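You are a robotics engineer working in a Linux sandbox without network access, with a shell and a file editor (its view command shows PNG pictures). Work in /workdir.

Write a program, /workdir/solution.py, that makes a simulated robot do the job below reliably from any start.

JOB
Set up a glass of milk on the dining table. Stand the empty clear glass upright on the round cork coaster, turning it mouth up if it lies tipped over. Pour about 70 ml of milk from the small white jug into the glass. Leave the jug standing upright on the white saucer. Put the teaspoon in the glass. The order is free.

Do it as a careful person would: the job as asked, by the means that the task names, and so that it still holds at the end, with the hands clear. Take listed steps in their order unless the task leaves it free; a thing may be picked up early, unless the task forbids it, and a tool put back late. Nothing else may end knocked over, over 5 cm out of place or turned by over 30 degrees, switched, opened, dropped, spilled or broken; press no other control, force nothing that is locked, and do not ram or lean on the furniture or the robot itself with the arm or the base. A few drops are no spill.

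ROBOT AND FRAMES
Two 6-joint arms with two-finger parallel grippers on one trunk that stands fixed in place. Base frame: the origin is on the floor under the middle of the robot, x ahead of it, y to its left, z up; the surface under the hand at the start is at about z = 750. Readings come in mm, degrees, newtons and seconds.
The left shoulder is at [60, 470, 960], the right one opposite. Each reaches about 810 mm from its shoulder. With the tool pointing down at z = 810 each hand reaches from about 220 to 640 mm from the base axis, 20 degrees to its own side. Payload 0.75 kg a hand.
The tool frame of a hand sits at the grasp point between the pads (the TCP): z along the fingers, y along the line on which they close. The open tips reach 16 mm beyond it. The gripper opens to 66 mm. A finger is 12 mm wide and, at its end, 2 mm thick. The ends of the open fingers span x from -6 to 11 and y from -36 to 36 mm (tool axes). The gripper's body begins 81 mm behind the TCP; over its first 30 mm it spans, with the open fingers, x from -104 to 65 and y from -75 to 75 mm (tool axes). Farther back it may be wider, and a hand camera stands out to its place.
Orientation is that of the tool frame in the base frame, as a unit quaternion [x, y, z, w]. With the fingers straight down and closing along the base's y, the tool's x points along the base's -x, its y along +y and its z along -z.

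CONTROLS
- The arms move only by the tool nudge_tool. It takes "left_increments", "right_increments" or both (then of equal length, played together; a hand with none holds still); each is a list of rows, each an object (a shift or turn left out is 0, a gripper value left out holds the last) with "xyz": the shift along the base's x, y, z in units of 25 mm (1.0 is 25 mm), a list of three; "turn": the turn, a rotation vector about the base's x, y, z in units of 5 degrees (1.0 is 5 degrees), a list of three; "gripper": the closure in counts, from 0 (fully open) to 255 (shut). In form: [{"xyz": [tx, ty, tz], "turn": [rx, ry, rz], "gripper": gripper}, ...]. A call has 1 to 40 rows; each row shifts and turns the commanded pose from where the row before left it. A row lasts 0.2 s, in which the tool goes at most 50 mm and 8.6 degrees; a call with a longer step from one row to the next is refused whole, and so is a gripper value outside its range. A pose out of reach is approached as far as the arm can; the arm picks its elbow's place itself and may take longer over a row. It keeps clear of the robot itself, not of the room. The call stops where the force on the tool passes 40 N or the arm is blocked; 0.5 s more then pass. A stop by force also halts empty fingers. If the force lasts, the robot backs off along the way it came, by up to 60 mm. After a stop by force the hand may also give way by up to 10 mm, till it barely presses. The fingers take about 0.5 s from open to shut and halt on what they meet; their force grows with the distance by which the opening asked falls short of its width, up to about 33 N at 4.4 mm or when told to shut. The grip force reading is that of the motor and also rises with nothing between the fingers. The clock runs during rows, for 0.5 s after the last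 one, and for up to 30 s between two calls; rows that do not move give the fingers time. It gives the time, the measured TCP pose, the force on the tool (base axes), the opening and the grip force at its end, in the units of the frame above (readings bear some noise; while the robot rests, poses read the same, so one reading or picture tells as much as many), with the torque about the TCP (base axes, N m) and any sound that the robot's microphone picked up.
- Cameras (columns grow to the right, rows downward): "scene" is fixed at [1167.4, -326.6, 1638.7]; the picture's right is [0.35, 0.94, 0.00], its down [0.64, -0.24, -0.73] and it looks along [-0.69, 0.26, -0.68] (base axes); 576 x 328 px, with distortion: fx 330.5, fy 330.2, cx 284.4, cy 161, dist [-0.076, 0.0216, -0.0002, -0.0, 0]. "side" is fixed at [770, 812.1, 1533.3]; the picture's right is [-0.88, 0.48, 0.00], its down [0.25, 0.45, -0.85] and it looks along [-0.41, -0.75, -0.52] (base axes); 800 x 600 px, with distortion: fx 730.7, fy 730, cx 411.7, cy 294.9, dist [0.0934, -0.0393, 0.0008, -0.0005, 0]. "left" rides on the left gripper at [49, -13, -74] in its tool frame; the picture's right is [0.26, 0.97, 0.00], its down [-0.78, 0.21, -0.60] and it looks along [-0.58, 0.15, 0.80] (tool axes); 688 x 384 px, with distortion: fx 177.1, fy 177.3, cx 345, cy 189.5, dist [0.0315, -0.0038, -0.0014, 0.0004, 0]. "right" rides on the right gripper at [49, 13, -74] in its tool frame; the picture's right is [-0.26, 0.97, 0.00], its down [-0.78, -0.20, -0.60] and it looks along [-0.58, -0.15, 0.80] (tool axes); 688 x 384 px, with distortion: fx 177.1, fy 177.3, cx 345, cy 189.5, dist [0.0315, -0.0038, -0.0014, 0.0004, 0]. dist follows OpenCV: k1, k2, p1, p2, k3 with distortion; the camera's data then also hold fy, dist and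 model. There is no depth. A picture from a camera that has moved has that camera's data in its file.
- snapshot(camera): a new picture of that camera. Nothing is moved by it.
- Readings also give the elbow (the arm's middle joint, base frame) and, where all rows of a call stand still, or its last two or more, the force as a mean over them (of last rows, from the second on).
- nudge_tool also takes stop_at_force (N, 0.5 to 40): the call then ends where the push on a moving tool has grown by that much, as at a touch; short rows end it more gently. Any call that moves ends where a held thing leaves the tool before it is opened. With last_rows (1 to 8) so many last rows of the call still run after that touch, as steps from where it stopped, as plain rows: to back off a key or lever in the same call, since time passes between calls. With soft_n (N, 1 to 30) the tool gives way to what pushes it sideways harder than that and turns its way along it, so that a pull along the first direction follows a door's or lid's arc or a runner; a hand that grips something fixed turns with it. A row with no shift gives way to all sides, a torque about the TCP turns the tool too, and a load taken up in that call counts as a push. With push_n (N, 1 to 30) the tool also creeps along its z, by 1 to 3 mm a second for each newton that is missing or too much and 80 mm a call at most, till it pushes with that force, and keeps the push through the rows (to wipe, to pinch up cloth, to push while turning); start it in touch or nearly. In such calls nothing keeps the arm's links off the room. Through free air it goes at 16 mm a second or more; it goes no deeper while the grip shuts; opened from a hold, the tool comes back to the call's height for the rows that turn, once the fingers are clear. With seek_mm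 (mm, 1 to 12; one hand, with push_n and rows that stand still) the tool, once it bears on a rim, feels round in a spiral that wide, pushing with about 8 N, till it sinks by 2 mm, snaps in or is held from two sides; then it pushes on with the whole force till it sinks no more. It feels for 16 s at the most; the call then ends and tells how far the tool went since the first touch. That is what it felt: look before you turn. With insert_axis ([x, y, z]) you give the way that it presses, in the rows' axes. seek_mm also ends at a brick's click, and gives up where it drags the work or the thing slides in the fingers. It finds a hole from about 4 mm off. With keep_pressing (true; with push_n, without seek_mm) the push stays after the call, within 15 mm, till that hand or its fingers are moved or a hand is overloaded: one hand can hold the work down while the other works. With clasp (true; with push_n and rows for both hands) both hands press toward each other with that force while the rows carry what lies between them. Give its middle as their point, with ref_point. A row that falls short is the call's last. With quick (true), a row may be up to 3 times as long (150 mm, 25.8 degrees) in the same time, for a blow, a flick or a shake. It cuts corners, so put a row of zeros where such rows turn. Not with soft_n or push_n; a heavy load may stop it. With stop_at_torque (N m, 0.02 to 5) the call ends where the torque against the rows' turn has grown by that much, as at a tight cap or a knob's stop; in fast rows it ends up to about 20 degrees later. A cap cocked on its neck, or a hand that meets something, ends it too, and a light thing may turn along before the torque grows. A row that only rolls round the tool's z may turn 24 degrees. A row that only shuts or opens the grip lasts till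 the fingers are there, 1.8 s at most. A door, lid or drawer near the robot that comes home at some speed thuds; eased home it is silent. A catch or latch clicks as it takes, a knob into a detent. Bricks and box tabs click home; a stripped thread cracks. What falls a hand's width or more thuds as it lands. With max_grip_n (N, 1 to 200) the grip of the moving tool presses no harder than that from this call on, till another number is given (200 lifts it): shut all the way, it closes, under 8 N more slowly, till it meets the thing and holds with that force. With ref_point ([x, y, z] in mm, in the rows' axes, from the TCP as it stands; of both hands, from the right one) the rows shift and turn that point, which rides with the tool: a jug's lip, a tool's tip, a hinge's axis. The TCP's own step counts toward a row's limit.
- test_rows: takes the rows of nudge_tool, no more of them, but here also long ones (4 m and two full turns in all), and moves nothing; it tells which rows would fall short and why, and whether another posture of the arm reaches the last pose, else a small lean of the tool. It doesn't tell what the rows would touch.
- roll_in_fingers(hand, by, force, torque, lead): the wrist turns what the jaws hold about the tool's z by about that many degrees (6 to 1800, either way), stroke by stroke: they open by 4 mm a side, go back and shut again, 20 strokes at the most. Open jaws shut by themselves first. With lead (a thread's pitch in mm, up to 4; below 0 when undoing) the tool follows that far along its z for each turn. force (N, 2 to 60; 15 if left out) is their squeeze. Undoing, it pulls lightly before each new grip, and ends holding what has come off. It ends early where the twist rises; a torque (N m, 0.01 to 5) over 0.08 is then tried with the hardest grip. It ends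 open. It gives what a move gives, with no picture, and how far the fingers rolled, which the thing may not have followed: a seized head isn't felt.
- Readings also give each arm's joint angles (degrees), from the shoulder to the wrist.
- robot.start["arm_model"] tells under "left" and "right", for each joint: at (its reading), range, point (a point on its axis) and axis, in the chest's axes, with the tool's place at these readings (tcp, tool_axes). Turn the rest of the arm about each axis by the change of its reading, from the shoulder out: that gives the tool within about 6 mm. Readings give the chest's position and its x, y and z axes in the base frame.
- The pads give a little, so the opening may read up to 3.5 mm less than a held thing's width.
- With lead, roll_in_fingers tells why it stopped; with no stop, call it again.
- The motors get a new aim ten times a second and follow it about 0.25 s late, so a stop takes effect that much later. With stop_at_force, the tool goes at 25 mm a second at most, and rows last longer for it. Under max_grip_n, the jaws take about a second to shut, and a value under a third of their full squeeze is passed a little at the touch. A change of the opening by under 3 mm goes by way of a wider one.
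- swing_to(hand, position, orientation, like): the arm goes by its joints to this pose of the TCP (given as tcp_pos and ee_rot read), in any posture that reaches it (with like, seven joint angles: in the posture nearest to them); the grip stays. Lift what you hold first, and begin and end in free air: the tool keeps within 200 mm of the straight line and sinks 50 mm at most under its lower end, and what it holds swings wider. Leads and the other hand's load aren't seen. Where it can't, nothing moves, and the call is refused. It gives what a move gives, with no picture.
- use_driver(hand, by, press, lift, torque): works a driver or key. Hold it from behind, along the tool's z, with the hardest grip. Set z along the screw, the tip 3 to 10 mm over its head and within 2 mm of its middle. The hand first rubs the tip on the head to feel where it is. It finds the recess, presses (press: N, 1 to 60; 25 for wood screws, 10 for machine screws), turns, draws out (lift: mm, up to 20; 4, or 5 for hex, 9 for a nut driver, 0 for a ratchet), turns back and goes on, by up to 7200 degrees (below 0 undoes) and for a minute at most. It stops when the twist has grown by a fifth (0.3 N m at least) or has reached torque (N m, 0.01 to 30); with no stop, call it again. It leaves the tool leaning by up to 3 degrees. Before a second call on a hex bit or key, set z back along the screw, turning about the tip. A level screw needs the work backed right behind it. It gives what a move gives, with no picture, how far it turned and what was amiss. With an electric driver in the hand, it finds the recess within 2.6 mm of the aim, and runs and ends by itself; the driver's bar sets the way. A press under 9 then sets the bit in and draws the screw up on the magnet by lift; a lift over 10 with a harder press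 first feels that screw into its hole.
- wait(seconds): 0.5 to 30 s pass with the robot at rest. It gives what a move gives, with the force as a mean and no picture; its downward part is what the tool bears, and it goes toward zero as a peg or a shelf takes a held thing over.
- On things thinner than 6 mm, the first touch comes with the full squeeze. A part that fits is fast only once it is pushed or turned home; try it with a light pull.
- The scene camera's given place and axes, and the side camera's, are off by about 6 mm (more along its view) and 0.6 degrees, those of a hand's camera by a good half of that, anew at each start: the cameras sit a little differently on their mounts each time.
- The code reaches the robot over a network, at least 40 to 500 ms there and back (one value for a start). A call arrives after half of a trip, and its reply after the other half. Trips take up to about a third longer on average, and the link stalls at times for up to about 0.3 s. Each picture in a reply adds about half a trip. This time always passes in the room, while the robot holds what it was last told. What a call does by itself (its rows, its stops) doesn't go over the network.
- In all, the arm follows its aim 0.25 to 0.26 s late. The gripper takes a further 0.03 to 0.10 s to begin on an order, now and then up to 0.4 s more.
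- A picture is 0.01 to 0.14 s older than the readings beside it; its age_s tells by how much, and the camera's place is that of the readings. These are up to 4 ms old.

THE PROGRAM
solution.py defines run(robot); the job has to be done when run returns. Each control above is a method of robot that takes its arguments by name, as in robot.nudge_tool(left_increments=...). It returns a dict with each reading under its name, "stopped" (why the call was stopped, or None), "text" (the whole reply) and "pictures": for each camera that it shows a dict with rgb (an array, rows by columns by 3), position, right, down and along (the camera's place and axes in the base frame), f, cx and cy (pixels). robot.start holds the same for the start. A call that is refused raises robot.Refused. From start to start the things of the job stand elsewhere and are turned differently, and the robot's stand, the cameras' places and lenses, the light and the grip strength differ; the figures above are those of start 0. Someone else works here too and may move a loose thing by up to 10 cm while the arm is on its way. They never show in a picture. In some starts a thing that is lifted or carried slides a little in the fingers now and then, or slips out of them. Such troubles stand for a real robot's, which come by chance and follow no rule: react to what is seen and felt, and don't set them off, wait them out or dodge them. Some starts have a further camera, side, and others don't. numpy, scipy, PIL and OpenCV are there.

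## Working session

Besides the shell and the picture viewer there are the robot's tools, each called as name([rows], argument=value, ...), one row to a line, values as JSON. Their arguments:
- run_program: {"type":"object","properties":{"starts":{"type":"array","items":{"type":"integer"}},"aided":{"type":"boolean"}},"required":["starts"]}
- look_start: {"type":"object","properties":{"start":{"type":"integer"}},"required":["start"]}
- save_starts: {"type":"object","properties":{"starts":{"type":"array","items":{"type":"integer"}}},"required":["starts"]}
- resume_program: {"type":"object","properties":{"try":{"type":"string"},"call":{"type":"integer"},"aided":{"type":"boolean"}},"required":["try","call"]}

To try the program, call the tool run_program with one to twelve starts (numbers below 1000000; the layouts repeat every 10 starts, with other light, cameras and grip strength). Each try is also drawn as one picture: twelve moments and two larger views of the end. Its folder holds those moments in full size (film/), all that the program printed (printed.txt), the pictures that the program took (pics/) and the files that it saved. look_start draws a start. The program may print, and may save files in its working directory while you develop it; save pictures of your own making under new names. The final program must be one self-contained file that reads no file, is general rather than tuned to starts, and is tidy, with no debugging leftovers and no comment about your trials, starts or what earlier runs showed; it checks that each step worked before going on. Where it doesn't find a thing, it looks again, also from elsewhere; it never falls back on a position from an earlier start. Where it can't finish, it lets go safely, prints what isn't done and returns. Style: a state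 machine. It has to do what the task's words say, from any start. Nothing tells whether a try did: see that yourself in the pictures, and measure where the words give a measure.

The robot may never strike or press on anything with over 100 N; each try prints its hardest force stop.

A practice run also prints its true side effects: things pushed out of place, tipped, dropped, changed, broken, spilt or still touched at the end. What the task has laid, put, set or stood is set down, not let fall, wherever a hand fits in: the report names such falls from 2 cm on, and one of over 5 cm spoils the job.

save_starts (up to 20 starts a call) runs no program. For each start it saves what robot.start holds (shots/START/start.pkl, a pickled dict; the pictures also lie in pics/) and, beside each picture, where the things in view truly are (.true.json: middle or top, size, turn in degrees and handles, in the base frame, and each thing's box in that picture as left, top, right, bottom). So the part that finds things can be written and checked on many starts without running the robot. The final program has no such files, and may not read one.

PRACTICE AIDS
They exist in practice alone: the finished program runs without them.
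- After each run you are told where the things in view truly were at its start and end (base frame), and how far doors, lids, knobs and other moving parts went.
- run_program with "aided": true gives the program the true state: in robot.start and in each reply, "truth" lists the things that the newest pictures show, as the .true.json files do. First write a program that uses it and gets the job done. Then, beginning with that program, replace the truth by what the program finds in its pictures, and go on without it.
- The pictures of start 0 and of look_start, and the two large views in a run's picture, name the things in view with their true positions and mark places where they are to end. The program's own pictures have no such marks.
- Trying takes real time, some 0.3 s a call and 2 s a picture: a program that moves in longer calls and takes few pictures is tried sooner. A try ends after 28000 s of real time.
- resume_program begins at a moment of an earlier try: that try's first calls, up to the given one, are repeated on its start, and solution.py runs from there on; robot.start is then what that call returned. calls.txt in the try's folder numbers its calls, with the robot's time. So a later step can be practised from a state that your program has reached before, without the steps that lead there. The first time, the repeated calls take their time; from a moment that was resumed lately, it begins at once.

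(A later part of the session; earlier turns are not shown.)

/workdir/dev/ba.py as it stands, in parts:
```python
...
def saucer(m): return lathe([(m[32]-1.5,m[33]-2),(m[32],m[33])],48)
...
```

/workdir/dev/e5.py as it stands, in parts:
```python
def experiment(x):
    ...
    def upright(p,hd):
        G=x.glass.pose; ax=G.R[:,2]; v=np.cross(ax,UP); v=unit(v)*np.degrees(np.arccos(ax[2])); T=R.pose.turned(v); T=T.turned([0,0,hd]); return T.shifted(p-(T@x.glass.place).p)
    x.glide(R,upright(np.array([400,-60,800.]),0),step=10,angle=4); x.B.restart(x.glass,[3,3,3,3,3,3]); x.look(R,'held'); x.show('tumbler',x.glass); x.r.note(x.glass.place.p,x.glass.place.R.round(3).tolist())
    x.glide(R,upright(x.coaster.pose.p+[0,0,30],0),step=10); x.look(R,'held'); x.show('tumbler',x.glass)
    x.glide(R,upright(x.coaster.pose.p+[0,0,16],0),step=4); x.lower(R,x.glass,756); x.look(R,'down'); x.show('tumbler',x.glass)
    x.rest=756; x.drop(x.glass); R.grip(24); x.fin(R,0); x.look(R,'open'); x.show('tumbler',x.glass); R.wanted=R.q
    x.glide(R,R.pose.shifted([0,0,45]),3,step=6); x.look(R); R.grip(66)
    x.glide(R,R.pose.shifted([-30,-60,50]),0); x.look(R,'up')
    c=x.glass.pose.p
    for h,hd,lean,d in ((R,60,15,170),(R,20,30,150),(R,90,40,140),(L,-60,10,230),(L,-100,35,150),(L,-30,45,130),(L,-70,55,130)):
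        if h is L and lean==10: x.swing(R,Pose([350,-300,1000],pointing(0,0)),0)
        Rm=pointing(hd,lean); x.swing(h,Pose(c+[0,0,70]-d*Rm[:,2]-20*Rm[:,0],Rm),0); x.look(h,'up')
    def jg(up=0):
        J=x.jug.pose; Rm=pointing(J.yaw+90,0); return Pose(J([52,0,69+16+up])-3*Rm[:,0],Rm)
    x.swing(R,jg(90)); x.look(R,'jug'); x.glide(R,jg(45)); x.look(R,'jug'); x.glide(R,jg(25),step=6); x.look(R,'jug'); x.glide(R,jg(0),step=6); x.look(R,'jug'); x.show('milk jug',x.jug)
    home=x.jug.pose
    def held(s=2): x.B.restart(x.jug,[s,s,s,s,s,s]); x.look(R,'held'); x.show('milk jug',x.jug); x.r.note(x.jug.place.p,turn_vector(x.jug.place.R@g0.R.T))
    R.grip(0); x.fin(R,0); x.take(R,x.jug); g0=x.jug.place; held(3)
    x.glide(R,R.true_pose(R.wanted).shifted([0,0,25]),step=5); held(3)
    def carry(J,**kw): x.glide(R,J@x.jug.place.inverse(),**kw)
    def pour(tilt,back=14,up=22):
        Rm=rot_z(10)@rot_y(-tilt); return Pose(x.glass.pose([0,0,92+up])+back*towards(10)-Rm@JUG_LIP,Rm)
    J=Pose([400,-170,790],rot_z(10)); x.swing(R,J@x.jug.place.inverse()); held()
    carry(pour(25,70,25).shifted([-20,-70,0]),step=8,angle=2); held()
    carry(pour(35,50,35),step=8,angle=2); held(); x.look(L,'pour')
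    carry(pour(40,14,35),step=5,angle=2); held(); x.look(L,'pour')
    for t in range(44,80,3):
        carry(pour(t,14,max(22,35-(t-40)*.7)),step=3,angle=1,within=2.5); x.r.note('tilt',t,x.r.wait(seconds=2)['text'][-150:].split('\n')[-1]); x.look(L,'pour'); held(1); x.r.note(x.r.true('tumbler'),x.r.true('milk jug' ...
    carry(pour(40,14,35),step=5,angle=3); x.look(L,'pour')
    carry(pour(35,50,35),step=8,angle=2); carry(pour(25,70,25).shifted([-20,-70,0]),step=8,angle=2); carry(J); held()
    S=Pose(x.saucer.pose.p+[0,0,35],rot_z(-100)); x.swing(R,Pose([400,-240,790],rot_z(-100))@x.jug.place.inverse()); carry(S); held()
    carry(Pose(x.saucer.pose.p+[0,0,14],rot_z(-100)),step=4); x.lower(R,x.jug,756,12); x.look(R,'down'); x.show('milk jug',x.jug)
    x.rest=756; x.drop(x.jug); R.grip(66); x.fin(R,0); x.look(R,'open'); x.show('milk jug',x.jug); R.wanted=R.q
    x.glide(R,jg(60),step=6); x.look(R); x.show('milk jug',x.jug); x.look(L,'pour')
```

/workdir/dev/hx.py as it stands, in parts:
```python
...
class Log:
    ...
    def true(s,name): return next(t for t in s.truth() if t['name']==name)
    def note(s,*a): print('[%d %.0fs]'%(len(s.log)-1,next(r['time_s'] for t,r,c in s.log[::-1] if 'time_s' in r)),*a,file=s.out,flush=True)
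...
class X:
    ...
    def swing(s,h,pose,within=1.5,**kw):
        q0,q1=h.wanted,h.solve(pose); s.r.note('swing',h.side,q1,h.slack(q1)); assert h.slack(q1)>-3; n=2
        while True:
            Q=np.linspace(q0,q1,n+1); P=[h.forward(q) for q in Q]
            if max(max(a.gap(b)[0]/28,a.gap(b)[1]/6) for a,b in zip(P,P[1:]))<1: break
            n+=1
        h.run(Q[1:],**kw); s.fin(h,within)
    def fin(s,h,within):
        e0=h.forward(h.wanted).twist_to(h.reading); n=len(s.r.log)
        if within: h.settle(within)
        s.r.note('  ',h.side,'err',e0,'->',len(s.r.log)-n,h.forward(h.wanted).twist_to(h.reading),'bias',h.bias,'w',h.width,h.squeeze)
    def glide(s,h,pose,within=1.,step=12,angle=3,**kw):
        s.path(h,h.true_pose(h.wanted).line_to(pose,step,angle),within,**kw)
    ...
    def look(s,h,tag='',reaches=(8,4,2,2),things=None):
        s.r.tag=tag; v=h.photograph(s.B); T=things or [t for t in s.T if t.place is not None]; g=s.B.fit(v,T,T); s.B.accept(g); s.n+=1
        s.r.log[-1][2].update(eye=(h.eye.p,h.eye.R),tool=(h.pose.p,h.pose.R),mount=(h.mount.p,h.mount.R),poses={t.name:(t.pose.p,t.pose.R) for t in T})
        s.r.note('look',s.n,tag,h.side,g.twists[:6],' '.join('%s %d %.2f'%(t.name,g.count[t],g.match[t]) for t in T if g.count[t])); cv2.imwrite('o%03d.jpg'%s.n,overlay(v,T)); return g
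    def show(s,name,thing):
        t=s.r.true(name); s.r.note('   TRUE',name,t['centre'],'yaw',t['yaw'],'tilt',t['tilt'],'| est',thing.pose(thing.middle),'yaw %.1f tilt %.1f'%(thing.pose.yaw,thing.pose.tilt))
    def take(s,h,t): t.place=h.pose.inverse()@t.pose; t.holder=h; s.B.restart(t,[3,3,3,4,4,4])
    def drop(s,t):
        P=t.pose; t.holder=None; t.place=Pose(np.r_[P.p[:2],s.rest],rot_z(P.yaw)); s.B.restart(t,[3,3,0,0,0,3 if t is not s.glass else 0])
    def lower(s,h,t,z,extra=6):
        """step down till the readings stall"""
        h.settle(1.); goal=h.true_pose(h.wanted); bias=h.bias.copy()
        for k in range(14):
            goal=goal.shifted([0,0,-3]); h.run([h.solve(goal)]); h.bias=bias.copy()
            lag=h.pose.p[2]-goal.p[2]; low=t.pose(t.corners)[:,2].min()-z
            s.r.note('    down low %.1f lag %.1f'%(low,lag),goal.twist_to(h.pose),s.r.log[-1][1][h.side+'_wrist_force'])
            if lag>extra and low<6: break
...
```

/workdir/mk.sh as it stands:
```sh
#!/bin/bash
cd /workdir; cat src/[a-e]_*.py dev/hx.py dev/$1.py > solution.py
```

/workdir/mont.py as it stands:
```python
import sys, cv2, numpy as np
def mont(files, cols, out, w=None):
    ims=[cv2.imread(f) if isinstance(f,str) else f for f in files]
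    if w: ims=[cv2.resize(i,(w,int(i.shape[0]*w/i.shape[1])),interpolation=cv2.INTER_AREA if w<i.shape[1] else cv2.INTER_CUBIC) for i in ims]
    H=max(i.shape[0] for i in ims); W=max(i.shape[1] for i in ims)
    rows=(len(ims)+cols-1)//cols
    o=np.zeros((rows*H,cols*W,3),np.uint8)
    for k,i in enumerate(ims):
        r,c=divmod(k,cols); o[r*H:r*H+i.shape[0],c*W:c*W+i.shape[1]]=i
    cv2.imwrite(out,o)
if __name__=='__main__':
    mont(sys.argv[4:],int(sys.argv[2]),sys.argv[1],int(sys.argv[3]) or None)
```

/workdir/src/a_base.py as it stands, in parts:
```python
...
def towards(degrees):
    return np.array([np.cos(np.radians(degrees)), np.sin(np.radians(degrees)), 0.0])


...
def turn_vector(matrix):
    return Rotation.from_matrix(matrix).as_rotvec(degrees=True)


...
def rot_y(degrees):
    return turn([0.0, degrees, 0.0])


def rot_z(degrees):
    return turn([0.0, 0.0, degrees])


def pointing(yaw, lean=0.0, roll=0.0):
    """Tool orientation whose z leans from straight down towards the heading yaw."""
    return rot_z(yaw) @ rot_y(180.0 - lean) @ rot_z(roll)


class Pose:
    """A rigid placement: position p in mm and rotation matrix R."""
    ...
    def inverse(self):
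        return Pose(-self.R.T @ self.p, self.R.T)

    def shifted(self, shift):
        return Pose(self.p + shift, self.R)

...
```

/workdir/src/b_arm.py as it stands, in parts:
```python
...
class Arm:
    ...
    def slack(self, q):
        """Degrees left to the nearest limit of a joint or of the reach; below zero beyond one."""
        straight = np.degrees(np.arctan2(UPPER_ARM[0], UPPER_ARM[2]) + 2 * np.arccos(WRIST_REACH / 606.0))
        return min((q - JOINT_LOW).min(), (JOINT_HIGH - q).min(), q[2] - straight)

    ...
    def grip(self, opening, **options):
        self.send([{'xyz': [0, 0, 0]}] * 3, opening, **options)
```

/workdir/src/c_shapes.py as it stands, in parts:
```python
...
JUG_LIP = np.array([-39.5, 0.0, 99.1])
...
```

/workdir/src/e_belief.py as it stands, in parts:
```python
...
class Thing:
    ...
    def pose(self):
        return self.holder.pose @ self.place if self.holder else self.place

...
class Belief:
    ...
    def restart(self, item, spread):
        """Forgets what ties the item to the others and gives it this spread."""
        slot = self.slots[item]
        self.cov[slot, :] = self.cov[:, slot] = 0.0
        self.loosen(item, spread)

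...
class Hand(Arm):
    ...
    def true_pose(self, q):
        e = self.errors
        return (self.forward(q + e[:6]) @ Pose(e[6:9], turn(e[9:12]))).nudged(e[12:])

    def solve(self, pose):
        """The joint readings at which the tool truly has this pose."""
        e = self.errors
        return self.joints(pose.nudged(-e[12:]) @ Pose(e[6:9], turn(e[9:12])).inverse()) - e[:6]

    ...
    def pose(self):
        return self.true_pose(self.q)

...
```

View /workdir/viz/a.png

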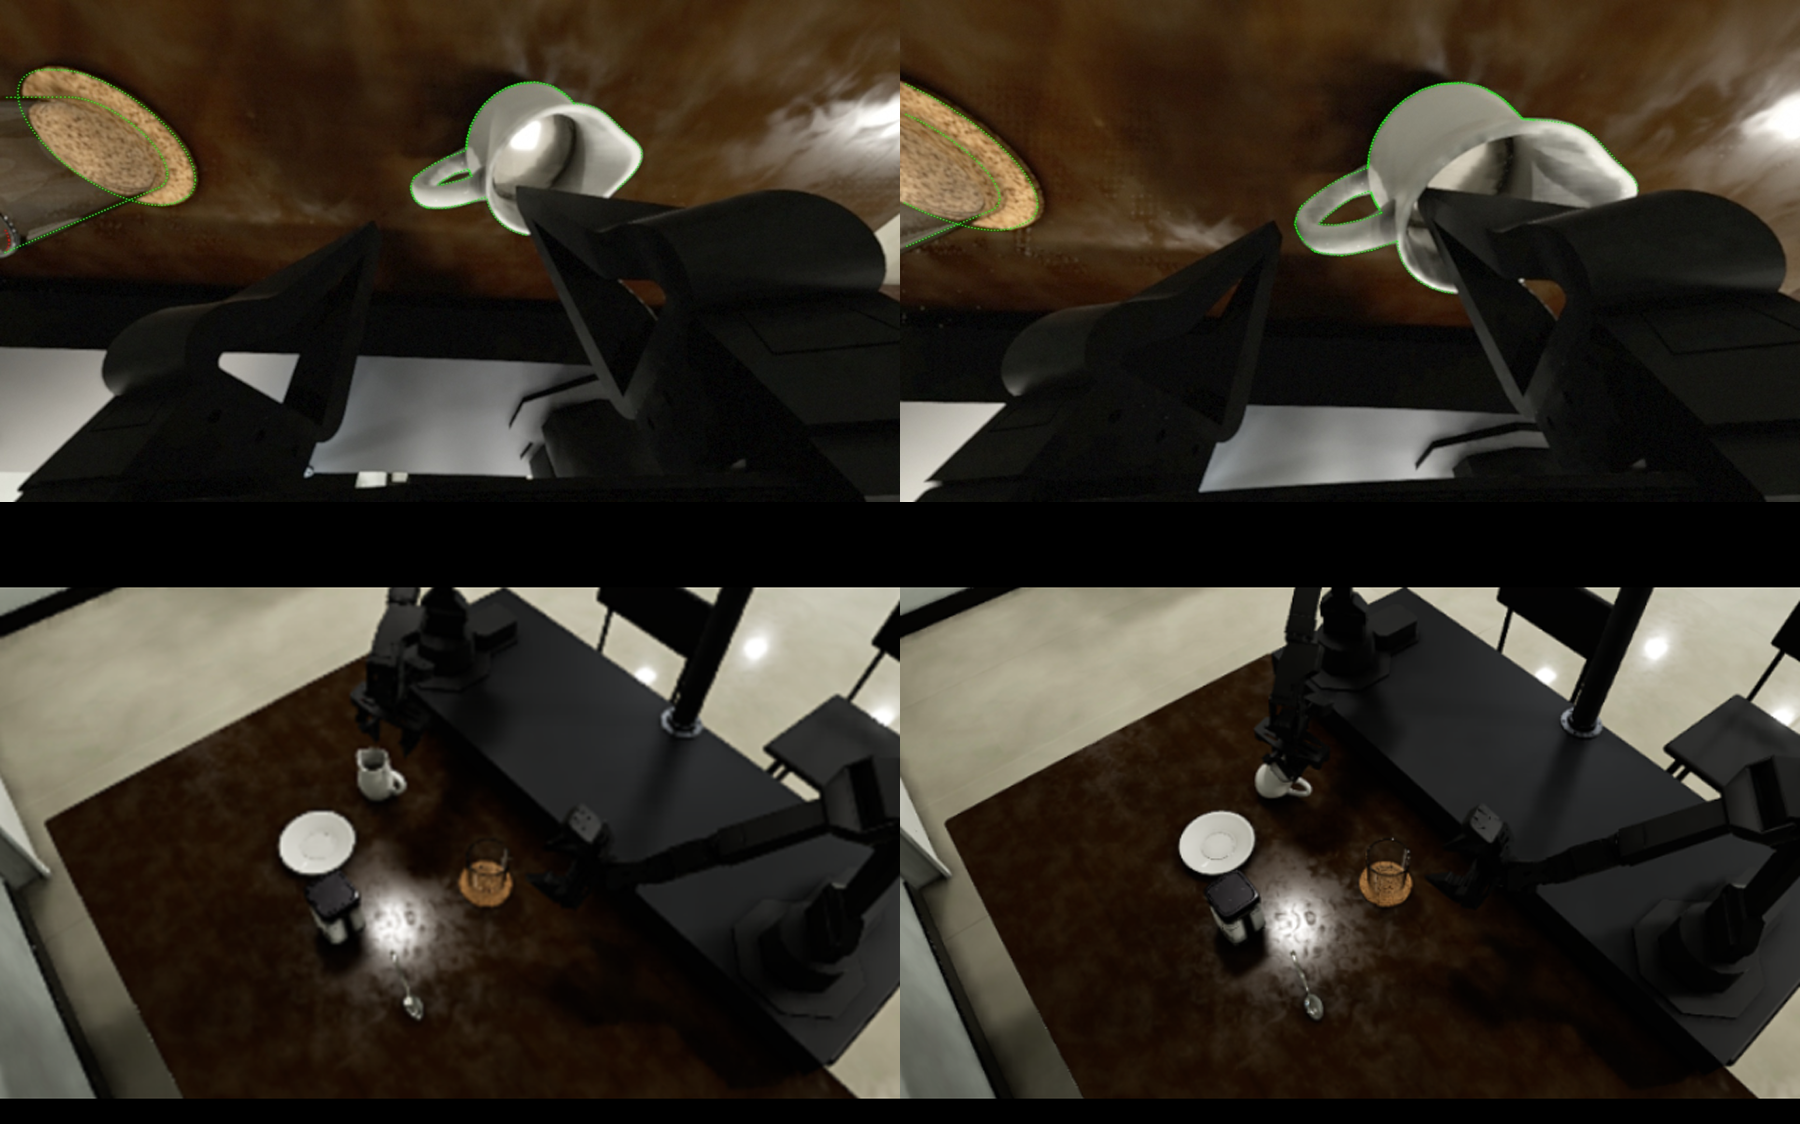

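```bash
cd /workdir/dev; python - <<'E'
s=open('e5.py').read()
a=s.index("    c=x.glass.pose.p\n")
s=s[:a]+'''    c=x.glass.pose.p
    x.swing(R,Pose([350,-300,1000],pointing(0,0)),0)
    Rm=pointing(-70,55); x.swing(L,Pose(c+[0,0,70]-150*Rm[:,2]-20*Rm[:,0],Rm),0); x.look(L,'up')
    import os; depth={'6':24,'16':32}.get(os.getcwd().split('start')[-1],28)
    def hold(psi,side):
        Rm=pointing(psi+180,5,side*90); return Pose(29*towards(psi)+[0,0,99-depth]-16*Rm[:,2]-3*Rm[:,0],Rm)
    def pour(tilt,back=14,up=22):
        Rm=rot_z(10)@rot_y(-tilt); return Pose(x.glass.pose([0,0,92+up])+back*towards(10)-Rm@JUG_LIP,Rm)
    def score(o):
        G=hold(*o); Q=[R.solve(J@G) for J in (x.jug.pose,pour(35,50,35),pour(50),pour(65),pour(80))]
        return min(R.slack(q) for q in Q) if np.abs(np.diff(Q[1:],axis=0)).max()<90 else -99
    o=max(itertools.product((42,-42),(1,-1)),key=score); x.r.note(o,score(o),depth)
    def jg(up=0): G=x.jug.pose@hold(*o); return G.shifted(-up*G.R[:,2])
    x.swing(R,jg(80)); x.look(R,'jug'); R.grip(28); x.glide(R,jg(45)); x.look(R,'jug'); x.glide(R,jg(22),step=6); x.glide(R,jg(0),step=6); x.look(R,'jug'); x.show('milk jug',x.jug)
    def held(s=2): x.B.restart(x.jug,[s,s,s,s,s,s]); x.look(R,'held'); x.show('milk jug',x.jug); x.r.note(x.jug.place.p,turn_vector(x.jug.place.R@g0.R.T))
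    R.grip(0); x.fin(R,0); x.take(R,x.jug); g0=x.jug.place; held(3)
    x.glide(R,R.true_pose(R.wanted).shifted([0,0,25]),step=5); held(3)
    def carry(J,**kw): x.glide(R,J@x.jug.place.inverse(),**kw)
    J=Pose([400,-170,790],rot_z(10)); x.swing(R,J@x.jug.place.inverse()); held()
    carry(pour(25,70,25).shifted([-20,-70,0]),step=8,angle=2); held()
    carry(pour(35,50,35),step=8,angle=2); held(); x.look(L,'pour')
    carry(pour(40,14,35),step=5,angle=2); held(); x.look(L,'pour')
    for t in range(44,80,3):
        carry(pour(t,14,max(22,35-(t-40)*.7)),step=3,angle=1,within=2.5); x.r.wait(seconds=2); x.look(L,'pour'); held(1); x.r.note('tilt',t,{k:v for k,v in x.r.true('tumbler').items() if k not in('name','size','yaw','foot_top_z')})
    carry(pour(40,14,35),step=5,angle=3); x.look(L,'pour')
    carry(pour(35,50,35),step=8,angle=2); carry(pour(25,70,25).shifted([-20,-70,0]),step=8,angle=2); carry(J); held()
    S=Pose(x.saucer.pose.p+[0,0,35],rot_z(10)); x.swing(R,Pose([400,-240,790],rot_z(10))@x.jug.place.inverse()); carry(S); held()
    carry(Pose(x.saucer.pose.p+[0,0,14],rot_z(10)),step=4); x.lower(R,x.jug,756,12); x.look(R,'down'); x.show('milk jug',x.jug)
    x.rest=756; x.drop(x.jug); R.grip(28); x.fin(R,0); x.look(R,'open'); x.show('milk jug',x.jug); R.wanted=R.q
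    x.glide(R,jg(60),step=6); x.look(R); x.show('milk jug',x.jug); x.look(L,'pour')
'''
open('e6.py','w').write(s)
E
../mk.sh e6
```

```text
(no output)
```

run_program(starts=[6,16], aided=true)

```text
start 6: the program ran to its end; ended at 246 s after 216 calls; force stops 0; side effects: none; picture: runs/009_start6/film.png
truly, at the start (base frame, mm): tumbler middle [479.0, -86.0, 788.0], turned 82.0 degrees; coaster top [338.0, 3.0, 756.0], turned -60.0 degrees; milk jug middle [362.0, -296.0, 800.0], turned 108.0 degrees; saucer top [543.0, -270.0, 756.0], turned -91.0 degrees; teaspoon middle [578.0, 70.0, 757.0], turned 74.0 degrees; lid middle [600.0, -100.0, 857.0], turned 0.0 degrees
truly, at the end (base frame, mm): tumbler middle [336.0, 4.0, 802.0], turned 14.0 degrees; coaster top [338.0, 3.0, 756.0], turned -60.0 degrees; milk jug middle [562.0, -267.0, 806.0], turned 11.0 degrees; saucer top [543.0, -270.0, 756.0], turned -91.0 degrees; teaspoon middle [578.0, 70.0, 757.0], turned 74.0 degrees; saucer middle [543.0, -270.0, 760.0], turned -91.0 degrees; lid middle [600.0, -100.0, 857.0], turned 0.0 degrees; coaster middle [338.0, 3.0, 753.0], turned -60.0 degrees; tea tin middle [600.0, -100.0, 806.0], turned 0.0 degrees

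start 16: the program ran to its end; ended at 92 s after 66 calls; force stops 1, the hardest at 40 N; side effects: tumbler is still touched; picture: runs/009_start16/film.png
truly, at the start (base frame, mm): tumbler middle [479.0, -86.0, 788.0], turned 82.0 degrees; coaster top [338.0, 3.0, 756.0], turned -60.0 degrees; milk jug middle [362.0, -296.0, 800.0], turned 108.0 degrees; saucer top [543.0, -270.0, 756.0], turned -91.0 degrees; teaspoon middle [578.0, 70.0, 757.0], turned 74.0 degrees
truly, at the end (base frame, mm): tumbler middle [335.0, -2.0, 806.0], turned 21.0 degrees; coaster top [338.0, 3.0, 756.0], turned -60.0 degrees; milk jug middle [362.0, -296.0, 800.0], turned 108.0 degrees; saucer top [543.0, -270.0, 756.0], turned -91.0 degrees; teaspoon middle [578.0, 70.0, 757.0], turned 74.0 degrees; coaster middle [338.0, 3.0, 753.0], turned -60.0 degrees; lid middle [600.0, -100.0, 857.0], turned 0.0 degrees; tea tin middle [600.0, -100.0, 806.0], turned 0.0 degrees; saucer middle [543.0, -270.0, 760.0], turned -91.0 degrees
   ~~~~~~^^^^^^^^^^^^^^^^^^^^^^^^^^^^^^^^^^^^^^^^^^^^^^^^^^^^^^^^^^^^^^
  File "solution.py", line 761, in path
    h.run(Q,**kw); s.fin(h,within)
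    ~~~~~^^^^^^^^
  File "solution.py", line 211, in run
    self.send(rows, grip, **options)
    ~~~~~~~~~^^^^^^^^^^^^^^^^^^^^^^^
  File "solution.py", line 234, in send
    raise Setback(f'the {self.side} arm was stopped: {reply["stopped"]}')
<run_path>.Setback: the right arm was stopped: stopped in row 4 (right hand): the force on the tool passed its limit at 40 N (the readings are from after the stop); the commanded pose is now the measured one
```

```bash
cd /workdir; for d in runs/009*; do echo $d; awk '/look [0-9]+ up left/{f=1} f' $d/notes.txt | grep -v -E "look |swing|right err" | cut -c1-150 | head -50; done
```

```text
runs/009_start16
runs/009_start6
[78 98s] (-42, 1) 25.869370388002316 24
[97 119s]    TRUE milk jug [362.0, -296.0, 800.0] yaw 108.0 tilt 0 | est [ 366.9 -295.   799.5] yaw 108.3 tilt 0.0
[99 121s]    TRUE milk jug [363.0, -295.0, 801.0] yaw 110.0 tilt 2 | est [ 367.7 -294.7  800.2] yaw 110.4 tilt 2.5
[99 121s] [ 4.  23.7 91.7] [-2.4 -0.2 -2.2]
[103 124s]    TRUE milk jug [364.0, -297.0, 827.0] yaw 111.0 tilt 4 | est [ 368.2 -296.4  827. ] yaw 111.7 tilt 4.5
[103 124s] [ 4.1 26.3 90.7] [-4.4 -0.2 -2.6]
[106 129s]    TRUE milk jug [416.0, -169.0, 839.0] yaw 9.0 tilt 0 | est [ 419.6 -167.4  839.1] yaw 9.4 tilt 0.7
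[106 129s] [ 4.2 26.6 90.6] [-4.7 -0.1 -2.8]
[109 134s]    TRUE milk jug [458.0, -42.0, 852.0] yaw 10.0 tilt 25 | est [460.4 -40.1 852.2] yaw 10.1 tilt 25.1
[109 134s] [ 4.3 27.  90.4] [-5.  -0.1 -2.8]
[112 137s]    TRUE milk jug [462.0, 24.0, 875.0] yaw 10.0 tilt 35 | est [463.5  26.1 875.4] yaw 10.5 tilt 34.7
[112 137s] [ 4.3 27.3 90.4] [-5.2 -0.  -2.8]
[116 141s]    TRUE milk jug [427.0, 19.0, 881.0] yaw 10.0 tilt 40 | est [430.7  19.2 881.3] yaw 10.4 tilt 39.5
[116 141s] [ 4.4 27.5 90.4] [-5.3 -0.  -2.6]
[121 146s]    TRUE milk jug [426.0, 19.0, 885.0] yaw 10.0 tilt 44 | est [429.2  19.5 886. ] yaw 10.0 tilt 43.9
[121 146s] [ 4.5 27.6 90.4] [-5.4  0.1 -2.6]
[121 146s] tilt 44 {'centre': [336.0, 4.0, 802.0], 'tilt': 0}
[125 150s]    TRUE milk jug [426.0, 21.0, 888.0] yaw 9.0 tilt 48 | est [428.4  20.5 889.1] yaw 9.3 tilt 47.1
[125 150s] [ 4.6 27.7 90.4] [-5.5  0.1 -2.5]
[125 150s] tilt 47 {'centre': [336.0, 4.0, 802.0], 'tilt': 0}
[129 155s]    TRUE milk jug [425.0, 20.0, 888.0] yaw 10.0 tilt 51 | est [428.   20.2 889.1] yaw 10.1 tilt 50.2
[129 155s] [ 4.6 27.8 90.4] [-5.5  0.1 -2.4]
[129 155s] tilt 50 {'centre': [336.0, 4.0, 802.0], 'tilt': 0}
[135 161s]    TRUE milk jug [424.0, 19.0, 888.0] yaw 10.0 tilt 53 | est [426.5  19.2 888.4] yaw 10.1 tilt 52.7
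[135 161s] [ 4.7 27.9 90.4] [-5.6  0.2 -2.3]
[135 161s] tilt 53 {'centre': [336.0, 4.0, 802.0], 'tilt': 0}
[139 165s]    TRUE milk jug [424.0, 20.0, 889.0] yaw 11.0 tilt 56 | est [426.5  20.  889. ] yaw 10.0 tilt 55.7
[139 165s] [ 4.9 28.  90.4] [-5.7  0.2 -2.2]
[139 165s] tilt 56 {'centre': [336.0, 4.0, 802.0], 'tilt': 0}
[143 170s]    TRUE milk jug [422.0, 20.0, 893.0] yaw 11.0 tilt 59 | est [424.6  20.2 893.1] yaw 10.3 tilt 59.1
[143 170s] [ 5.  28.1 90.4] [-5.7  0.2 -2.2]
[143 170s] tilt 59 {'centre': [336.0, 4.0, 802.0], 'tilt': 0}
[147 174s]    TRUE milk jug [422.0, 19.0, 896.0] yaw 11.0 tilt 62 | est [424.5  18.6 896.5] yaw 10.5 tilt 62.0
[147 174s] [ 5.  28.2 90.4] [-5.7  0.3 -2.2]
[147 174s] tilt 62 {'centre': [336.0, 4.0, 802.0], 'tilt': 0}
[152 180s]    TRUE milk jug [420.0, 19.0, 900.0] yaw 12.0 tilt 65 | est [423.2  18.5 900.4] yaw 10.5 tilt 65.1
[152 180s] [ 5.  28.2 90.4] [-5.8  0.4 -2.2]
[152 180s] tilt 65 {'centre': [336.0, 4.0, 802.0], 'tilt': 0}
[156 184s]    TRUE milk jug [416.0, 20.0, 903.0] yaw 12.0 tilt 68 | est [419.2  20.3 902.8] yaw 10.0 tilt 67.7
[156 184s] [ 5.  28.4 90.4] [-6.   0.4 -2.1]
[156 184s] tilt 68 {'centre': [336.0, 4.0, 802.0], 'tilt': 0}
[160 188s]    TRUE milk jug [417.0, 18.0, 907.0] yaw 12.0 tilt 71 | est [419.9  17.3 907.3] yaw 10.4 tilt 70.9
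[160 188s] [ 4.8 28.5 90.5] [-6.   0.3 -1.9]
[160 188s] tilt 71 {'centre': [336.0, 4.0, 802.0], 'tilt': 0}
[164 193s]    TRUE milk jug [414.0, 19.0, 913.0] yaw 12.0 tilt 74 | est [417.   19.3 912.7] yaw 9.5 tilt 74.2
[164 193s] [ 4.8 28.5 90.7] [-6.   0.4 -1.7]
[164 193s] tilt 74 {'centre': [336.0, 4.0, 802.0], 'tilt': 0}
[168 197s]    TRUE milk jug [413.0, 17.0, 914.0] yaw 15.0 tilt 77 | est [416.5  17.2 913.7] yaw 11.1 tilt 76.7
[168 197s] [ 5.  28.5 90.8] [-6.1  0.7 -1.5]
[168 197s] tilt 77 {'centre': [336.0, 4.0, 802.0], 'tilt': 0}
```

```bash
cd /workdir; grep -v -E "survey|swing" runs/009_start16/notes.txt | sed -n 14,60p | cut -c1-190; d=runs/009_start16; python mont.py viz/b.png 3 660 $(ls $d/o*.jpg | tail -6)
```

```text
[27 48s] look 8 pre right [-5.2  3.9 -1.7 -0.1 -0.4 -0.1] glass 210 0.55 spoon 10 0.90 tin 119 0.46
[33 55s]    right err [ 0.2  1.3 -0.2  0.3 -0.3  0.4] -> 5 [-0.  -1.1  0.1 -0.4  0.  -0. ] bias [ 0.3  0.2 -1.2 -0.3  1.4  0.6] w 66.1 0.0
[34 55s] look 9 pre right [-1.3  0.1 -2.8 -0.1 -0.4 -0.3] glass 161 0.57 spoon 50 0.58 tin 118 0.19
[37 59s]    right err [-0.5 -1.   0.8 -0.3 -0.  -0.1] -> 1 [ 0.  -0.4 -0.3 -0.2 -0.1  0.1] bias [ 0.2  0.3 -1.4 -0.3  1.2  0.9] w 30.0 0.0
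[38 59s] look 10 pre right [ 1.4 -0.3 -1.2 -0.1 -0.2 -0.2] glass 183 0.67 spoon 32 0.66 tin 134 0.14
[44 66s]    right err [-0.8  0.5 -1.4 -0.1  0.1  0.2] -> 5 [ 0.2  0.2  0.8 -0.   0.   0.2] bias [ 0.2  0.1 -1.3 -0.2  1.2  0.5] w 30.0 0.0
[45 67s]    right err [-0.2 -0.3 -0.5 -0.1  0.3 -0. ] -> 0 [-0.2 -0.3 -0.5 -0.1  0.3 -0. ] bias [ 0.2  0.2 -1.3 -0.5  1.4  0.9] w 30.0 0.1
[46 67s] look 11 at right [ 1.1 -0.3 -0.6  0.  -0.1 -0.3] glass 239 0.68 spoon 30 0.13 tin 157 0.10
[46 67s]    TRUE tumbler [479.0, -86.0, 788.0] yaw 82.0 tilt 87 | est [479.6 -84.8 786.3] yaw -178.9 tilt 87.2
[47 69s]    right err [ 4.3  0.3  3.6 -0.2 -0.7  0.2] -> 0 [ 4.3  0.3  3.6 -0.2 -0.7  0.2] bias [ 0.2  0.2 -1.3 -0.5  1.4  0.9] w 5.1 33.0
[48 69s] look 12 held right [-0.2 -0.8  0.   0.1  0.  -0.1] glass 206 0.67 tin 159 0.25
[48 69s]    TRUE tumbler [480.0, -86.0, 791.0] yaw 69.0 tilt 80 | est [482.7 -87.7 787.3] yaw -163.1 tilt 77.6
[48 69s] [ 5.  26.9 92.8] [[ 0.1  1.  -0. ]
 [ 1.  -0.1  0.1]
 [ 0.1 -0.  -1. ]]
[54 76s]    right err [-0.6 -1.2 -7.5 -0.5  0.5 -0.3] -> 5 [-0.5  0.3  0.7 -0.1 -0.1  0.3] bias [ 0.2  0.  -1.6 -0.4  1.3  0.6] w 3.9 33.1
[55 76s] look 13 held right [-0.7  1.2  0.1  0.2  0.1  0. ] coaster 32 0.62 glass 229 0.46 spoon 8 0.88 tin 146 0.29
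[55 76s]    TRUE tumbler [459.0, -87.0, 825.0] yaw 57.0 tilt 72 | est [460.9 -89.7 825.5] yaw -155.4 tilt 74.3
[55 76s] [10.6 29.7 86.7] [[0.124, 0.989, -0.079], [0.99, -0.118, 0.076], [0.066, -0.088, -0.994]]
[61 86s]    right err [-3.9 -3.3 -7.7 -1.3  1.8 -0.2] -> 5 [-0.5  0.8  1.4  0.1 -0.2  0. ] bias [ 0.3 -1.4 -0.9 -0.8 -0.4  0.4] w 3.9 33.3
[62 86s] look 14 held right [-1.9 -1.2 -1.1  0.1 -0.5  0.1] coaster 84 0.58 glass 210 0.57 spoon 12 1.00 tin 205 0.81
[62 86s]    TRUE tumbler [396.0, -59.0, 846.0] yaw 22.0 tilt 4 | est [397.8 -56.8 847.9] yaw -175.6 tilt 5.4
[62 86s] [ 1.9 29.5 86.3] [[0.118, 0.993, 0.01], [0.989, -0.119, 0.093], [0.093, -0.001, -0.996]]
[64 90s]    right err [ 0.2 -0.5  2.1  0.3 -0.4 -0.2] -> 1 [-0.3  0.7  0.5  0.2 -0.  -0.3] bias [ 0.3 -0.2 -2.8 -0.8  0.9  0.1] w 3.9 33.3
[65 90s] look 15 held right [ 0.7  1.7 -2.3  0.1 -0.2 -0.3] coaster 124 0.68 glass 214 0.45 spoon 40 0.93 tin 41 0.22
[65 90s]    TRUE tumbler [337.0, 3.0, 824.0] yaw 21.0 tilt 3 | est [340.3   6.9 824.4] yaw -174.4 tilt 0.3
[66 92s] Traceback (most recent call last):
  File "solution.py", line 781, in run
    try: experiment(x)
         ~~~~~~~~~~^^^
  File "solution.py", line 804, in experiment
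    x.glide(R,upright(x.coaster.pose.p+[0,0,16],0),step=4); x.lower(R,x.glass,756); x.look(R,'down'); x.show('tumbler',x.glass)
    ~~~~~~~^^^^^^^^^^^^^^^^^^^^^^^^^^^^^^^^^^^^^^^^^^^^^^^
  File "solution.py", line 757, in glide
    s.path(h,h.true_pose(h.wanted).line_to(pose,step,angle),within,**kw)
    ~~~~~~^^^^^^^^^^^^^^^^^^^^^^^^^^^^^^^^^^^^^^^^^^^^^^^^^^^^^^^^^^^^^^
  File "solution.py", line 761, in path
    h.run(Q,**kw); s.fin(h,within)
    ~~~~~^^^^^^^^
  File "solution.py", line 211, in run
    self.send(rows, grip, **options)
    ~~~~~~~~~^^^^^^^^^^^^^^^^^^^^^^^
  File "solution.py", line 234, in send
    raise Setback(f'the {self.side} arm was stopped: {reply["stopped"]}')
<run_path>.Setback: the right arm was stopped: stopped in row 4 (right hand): the force on the tool passed its limit at 40 N (the readings are from after the stop); the commanded pose is now
```

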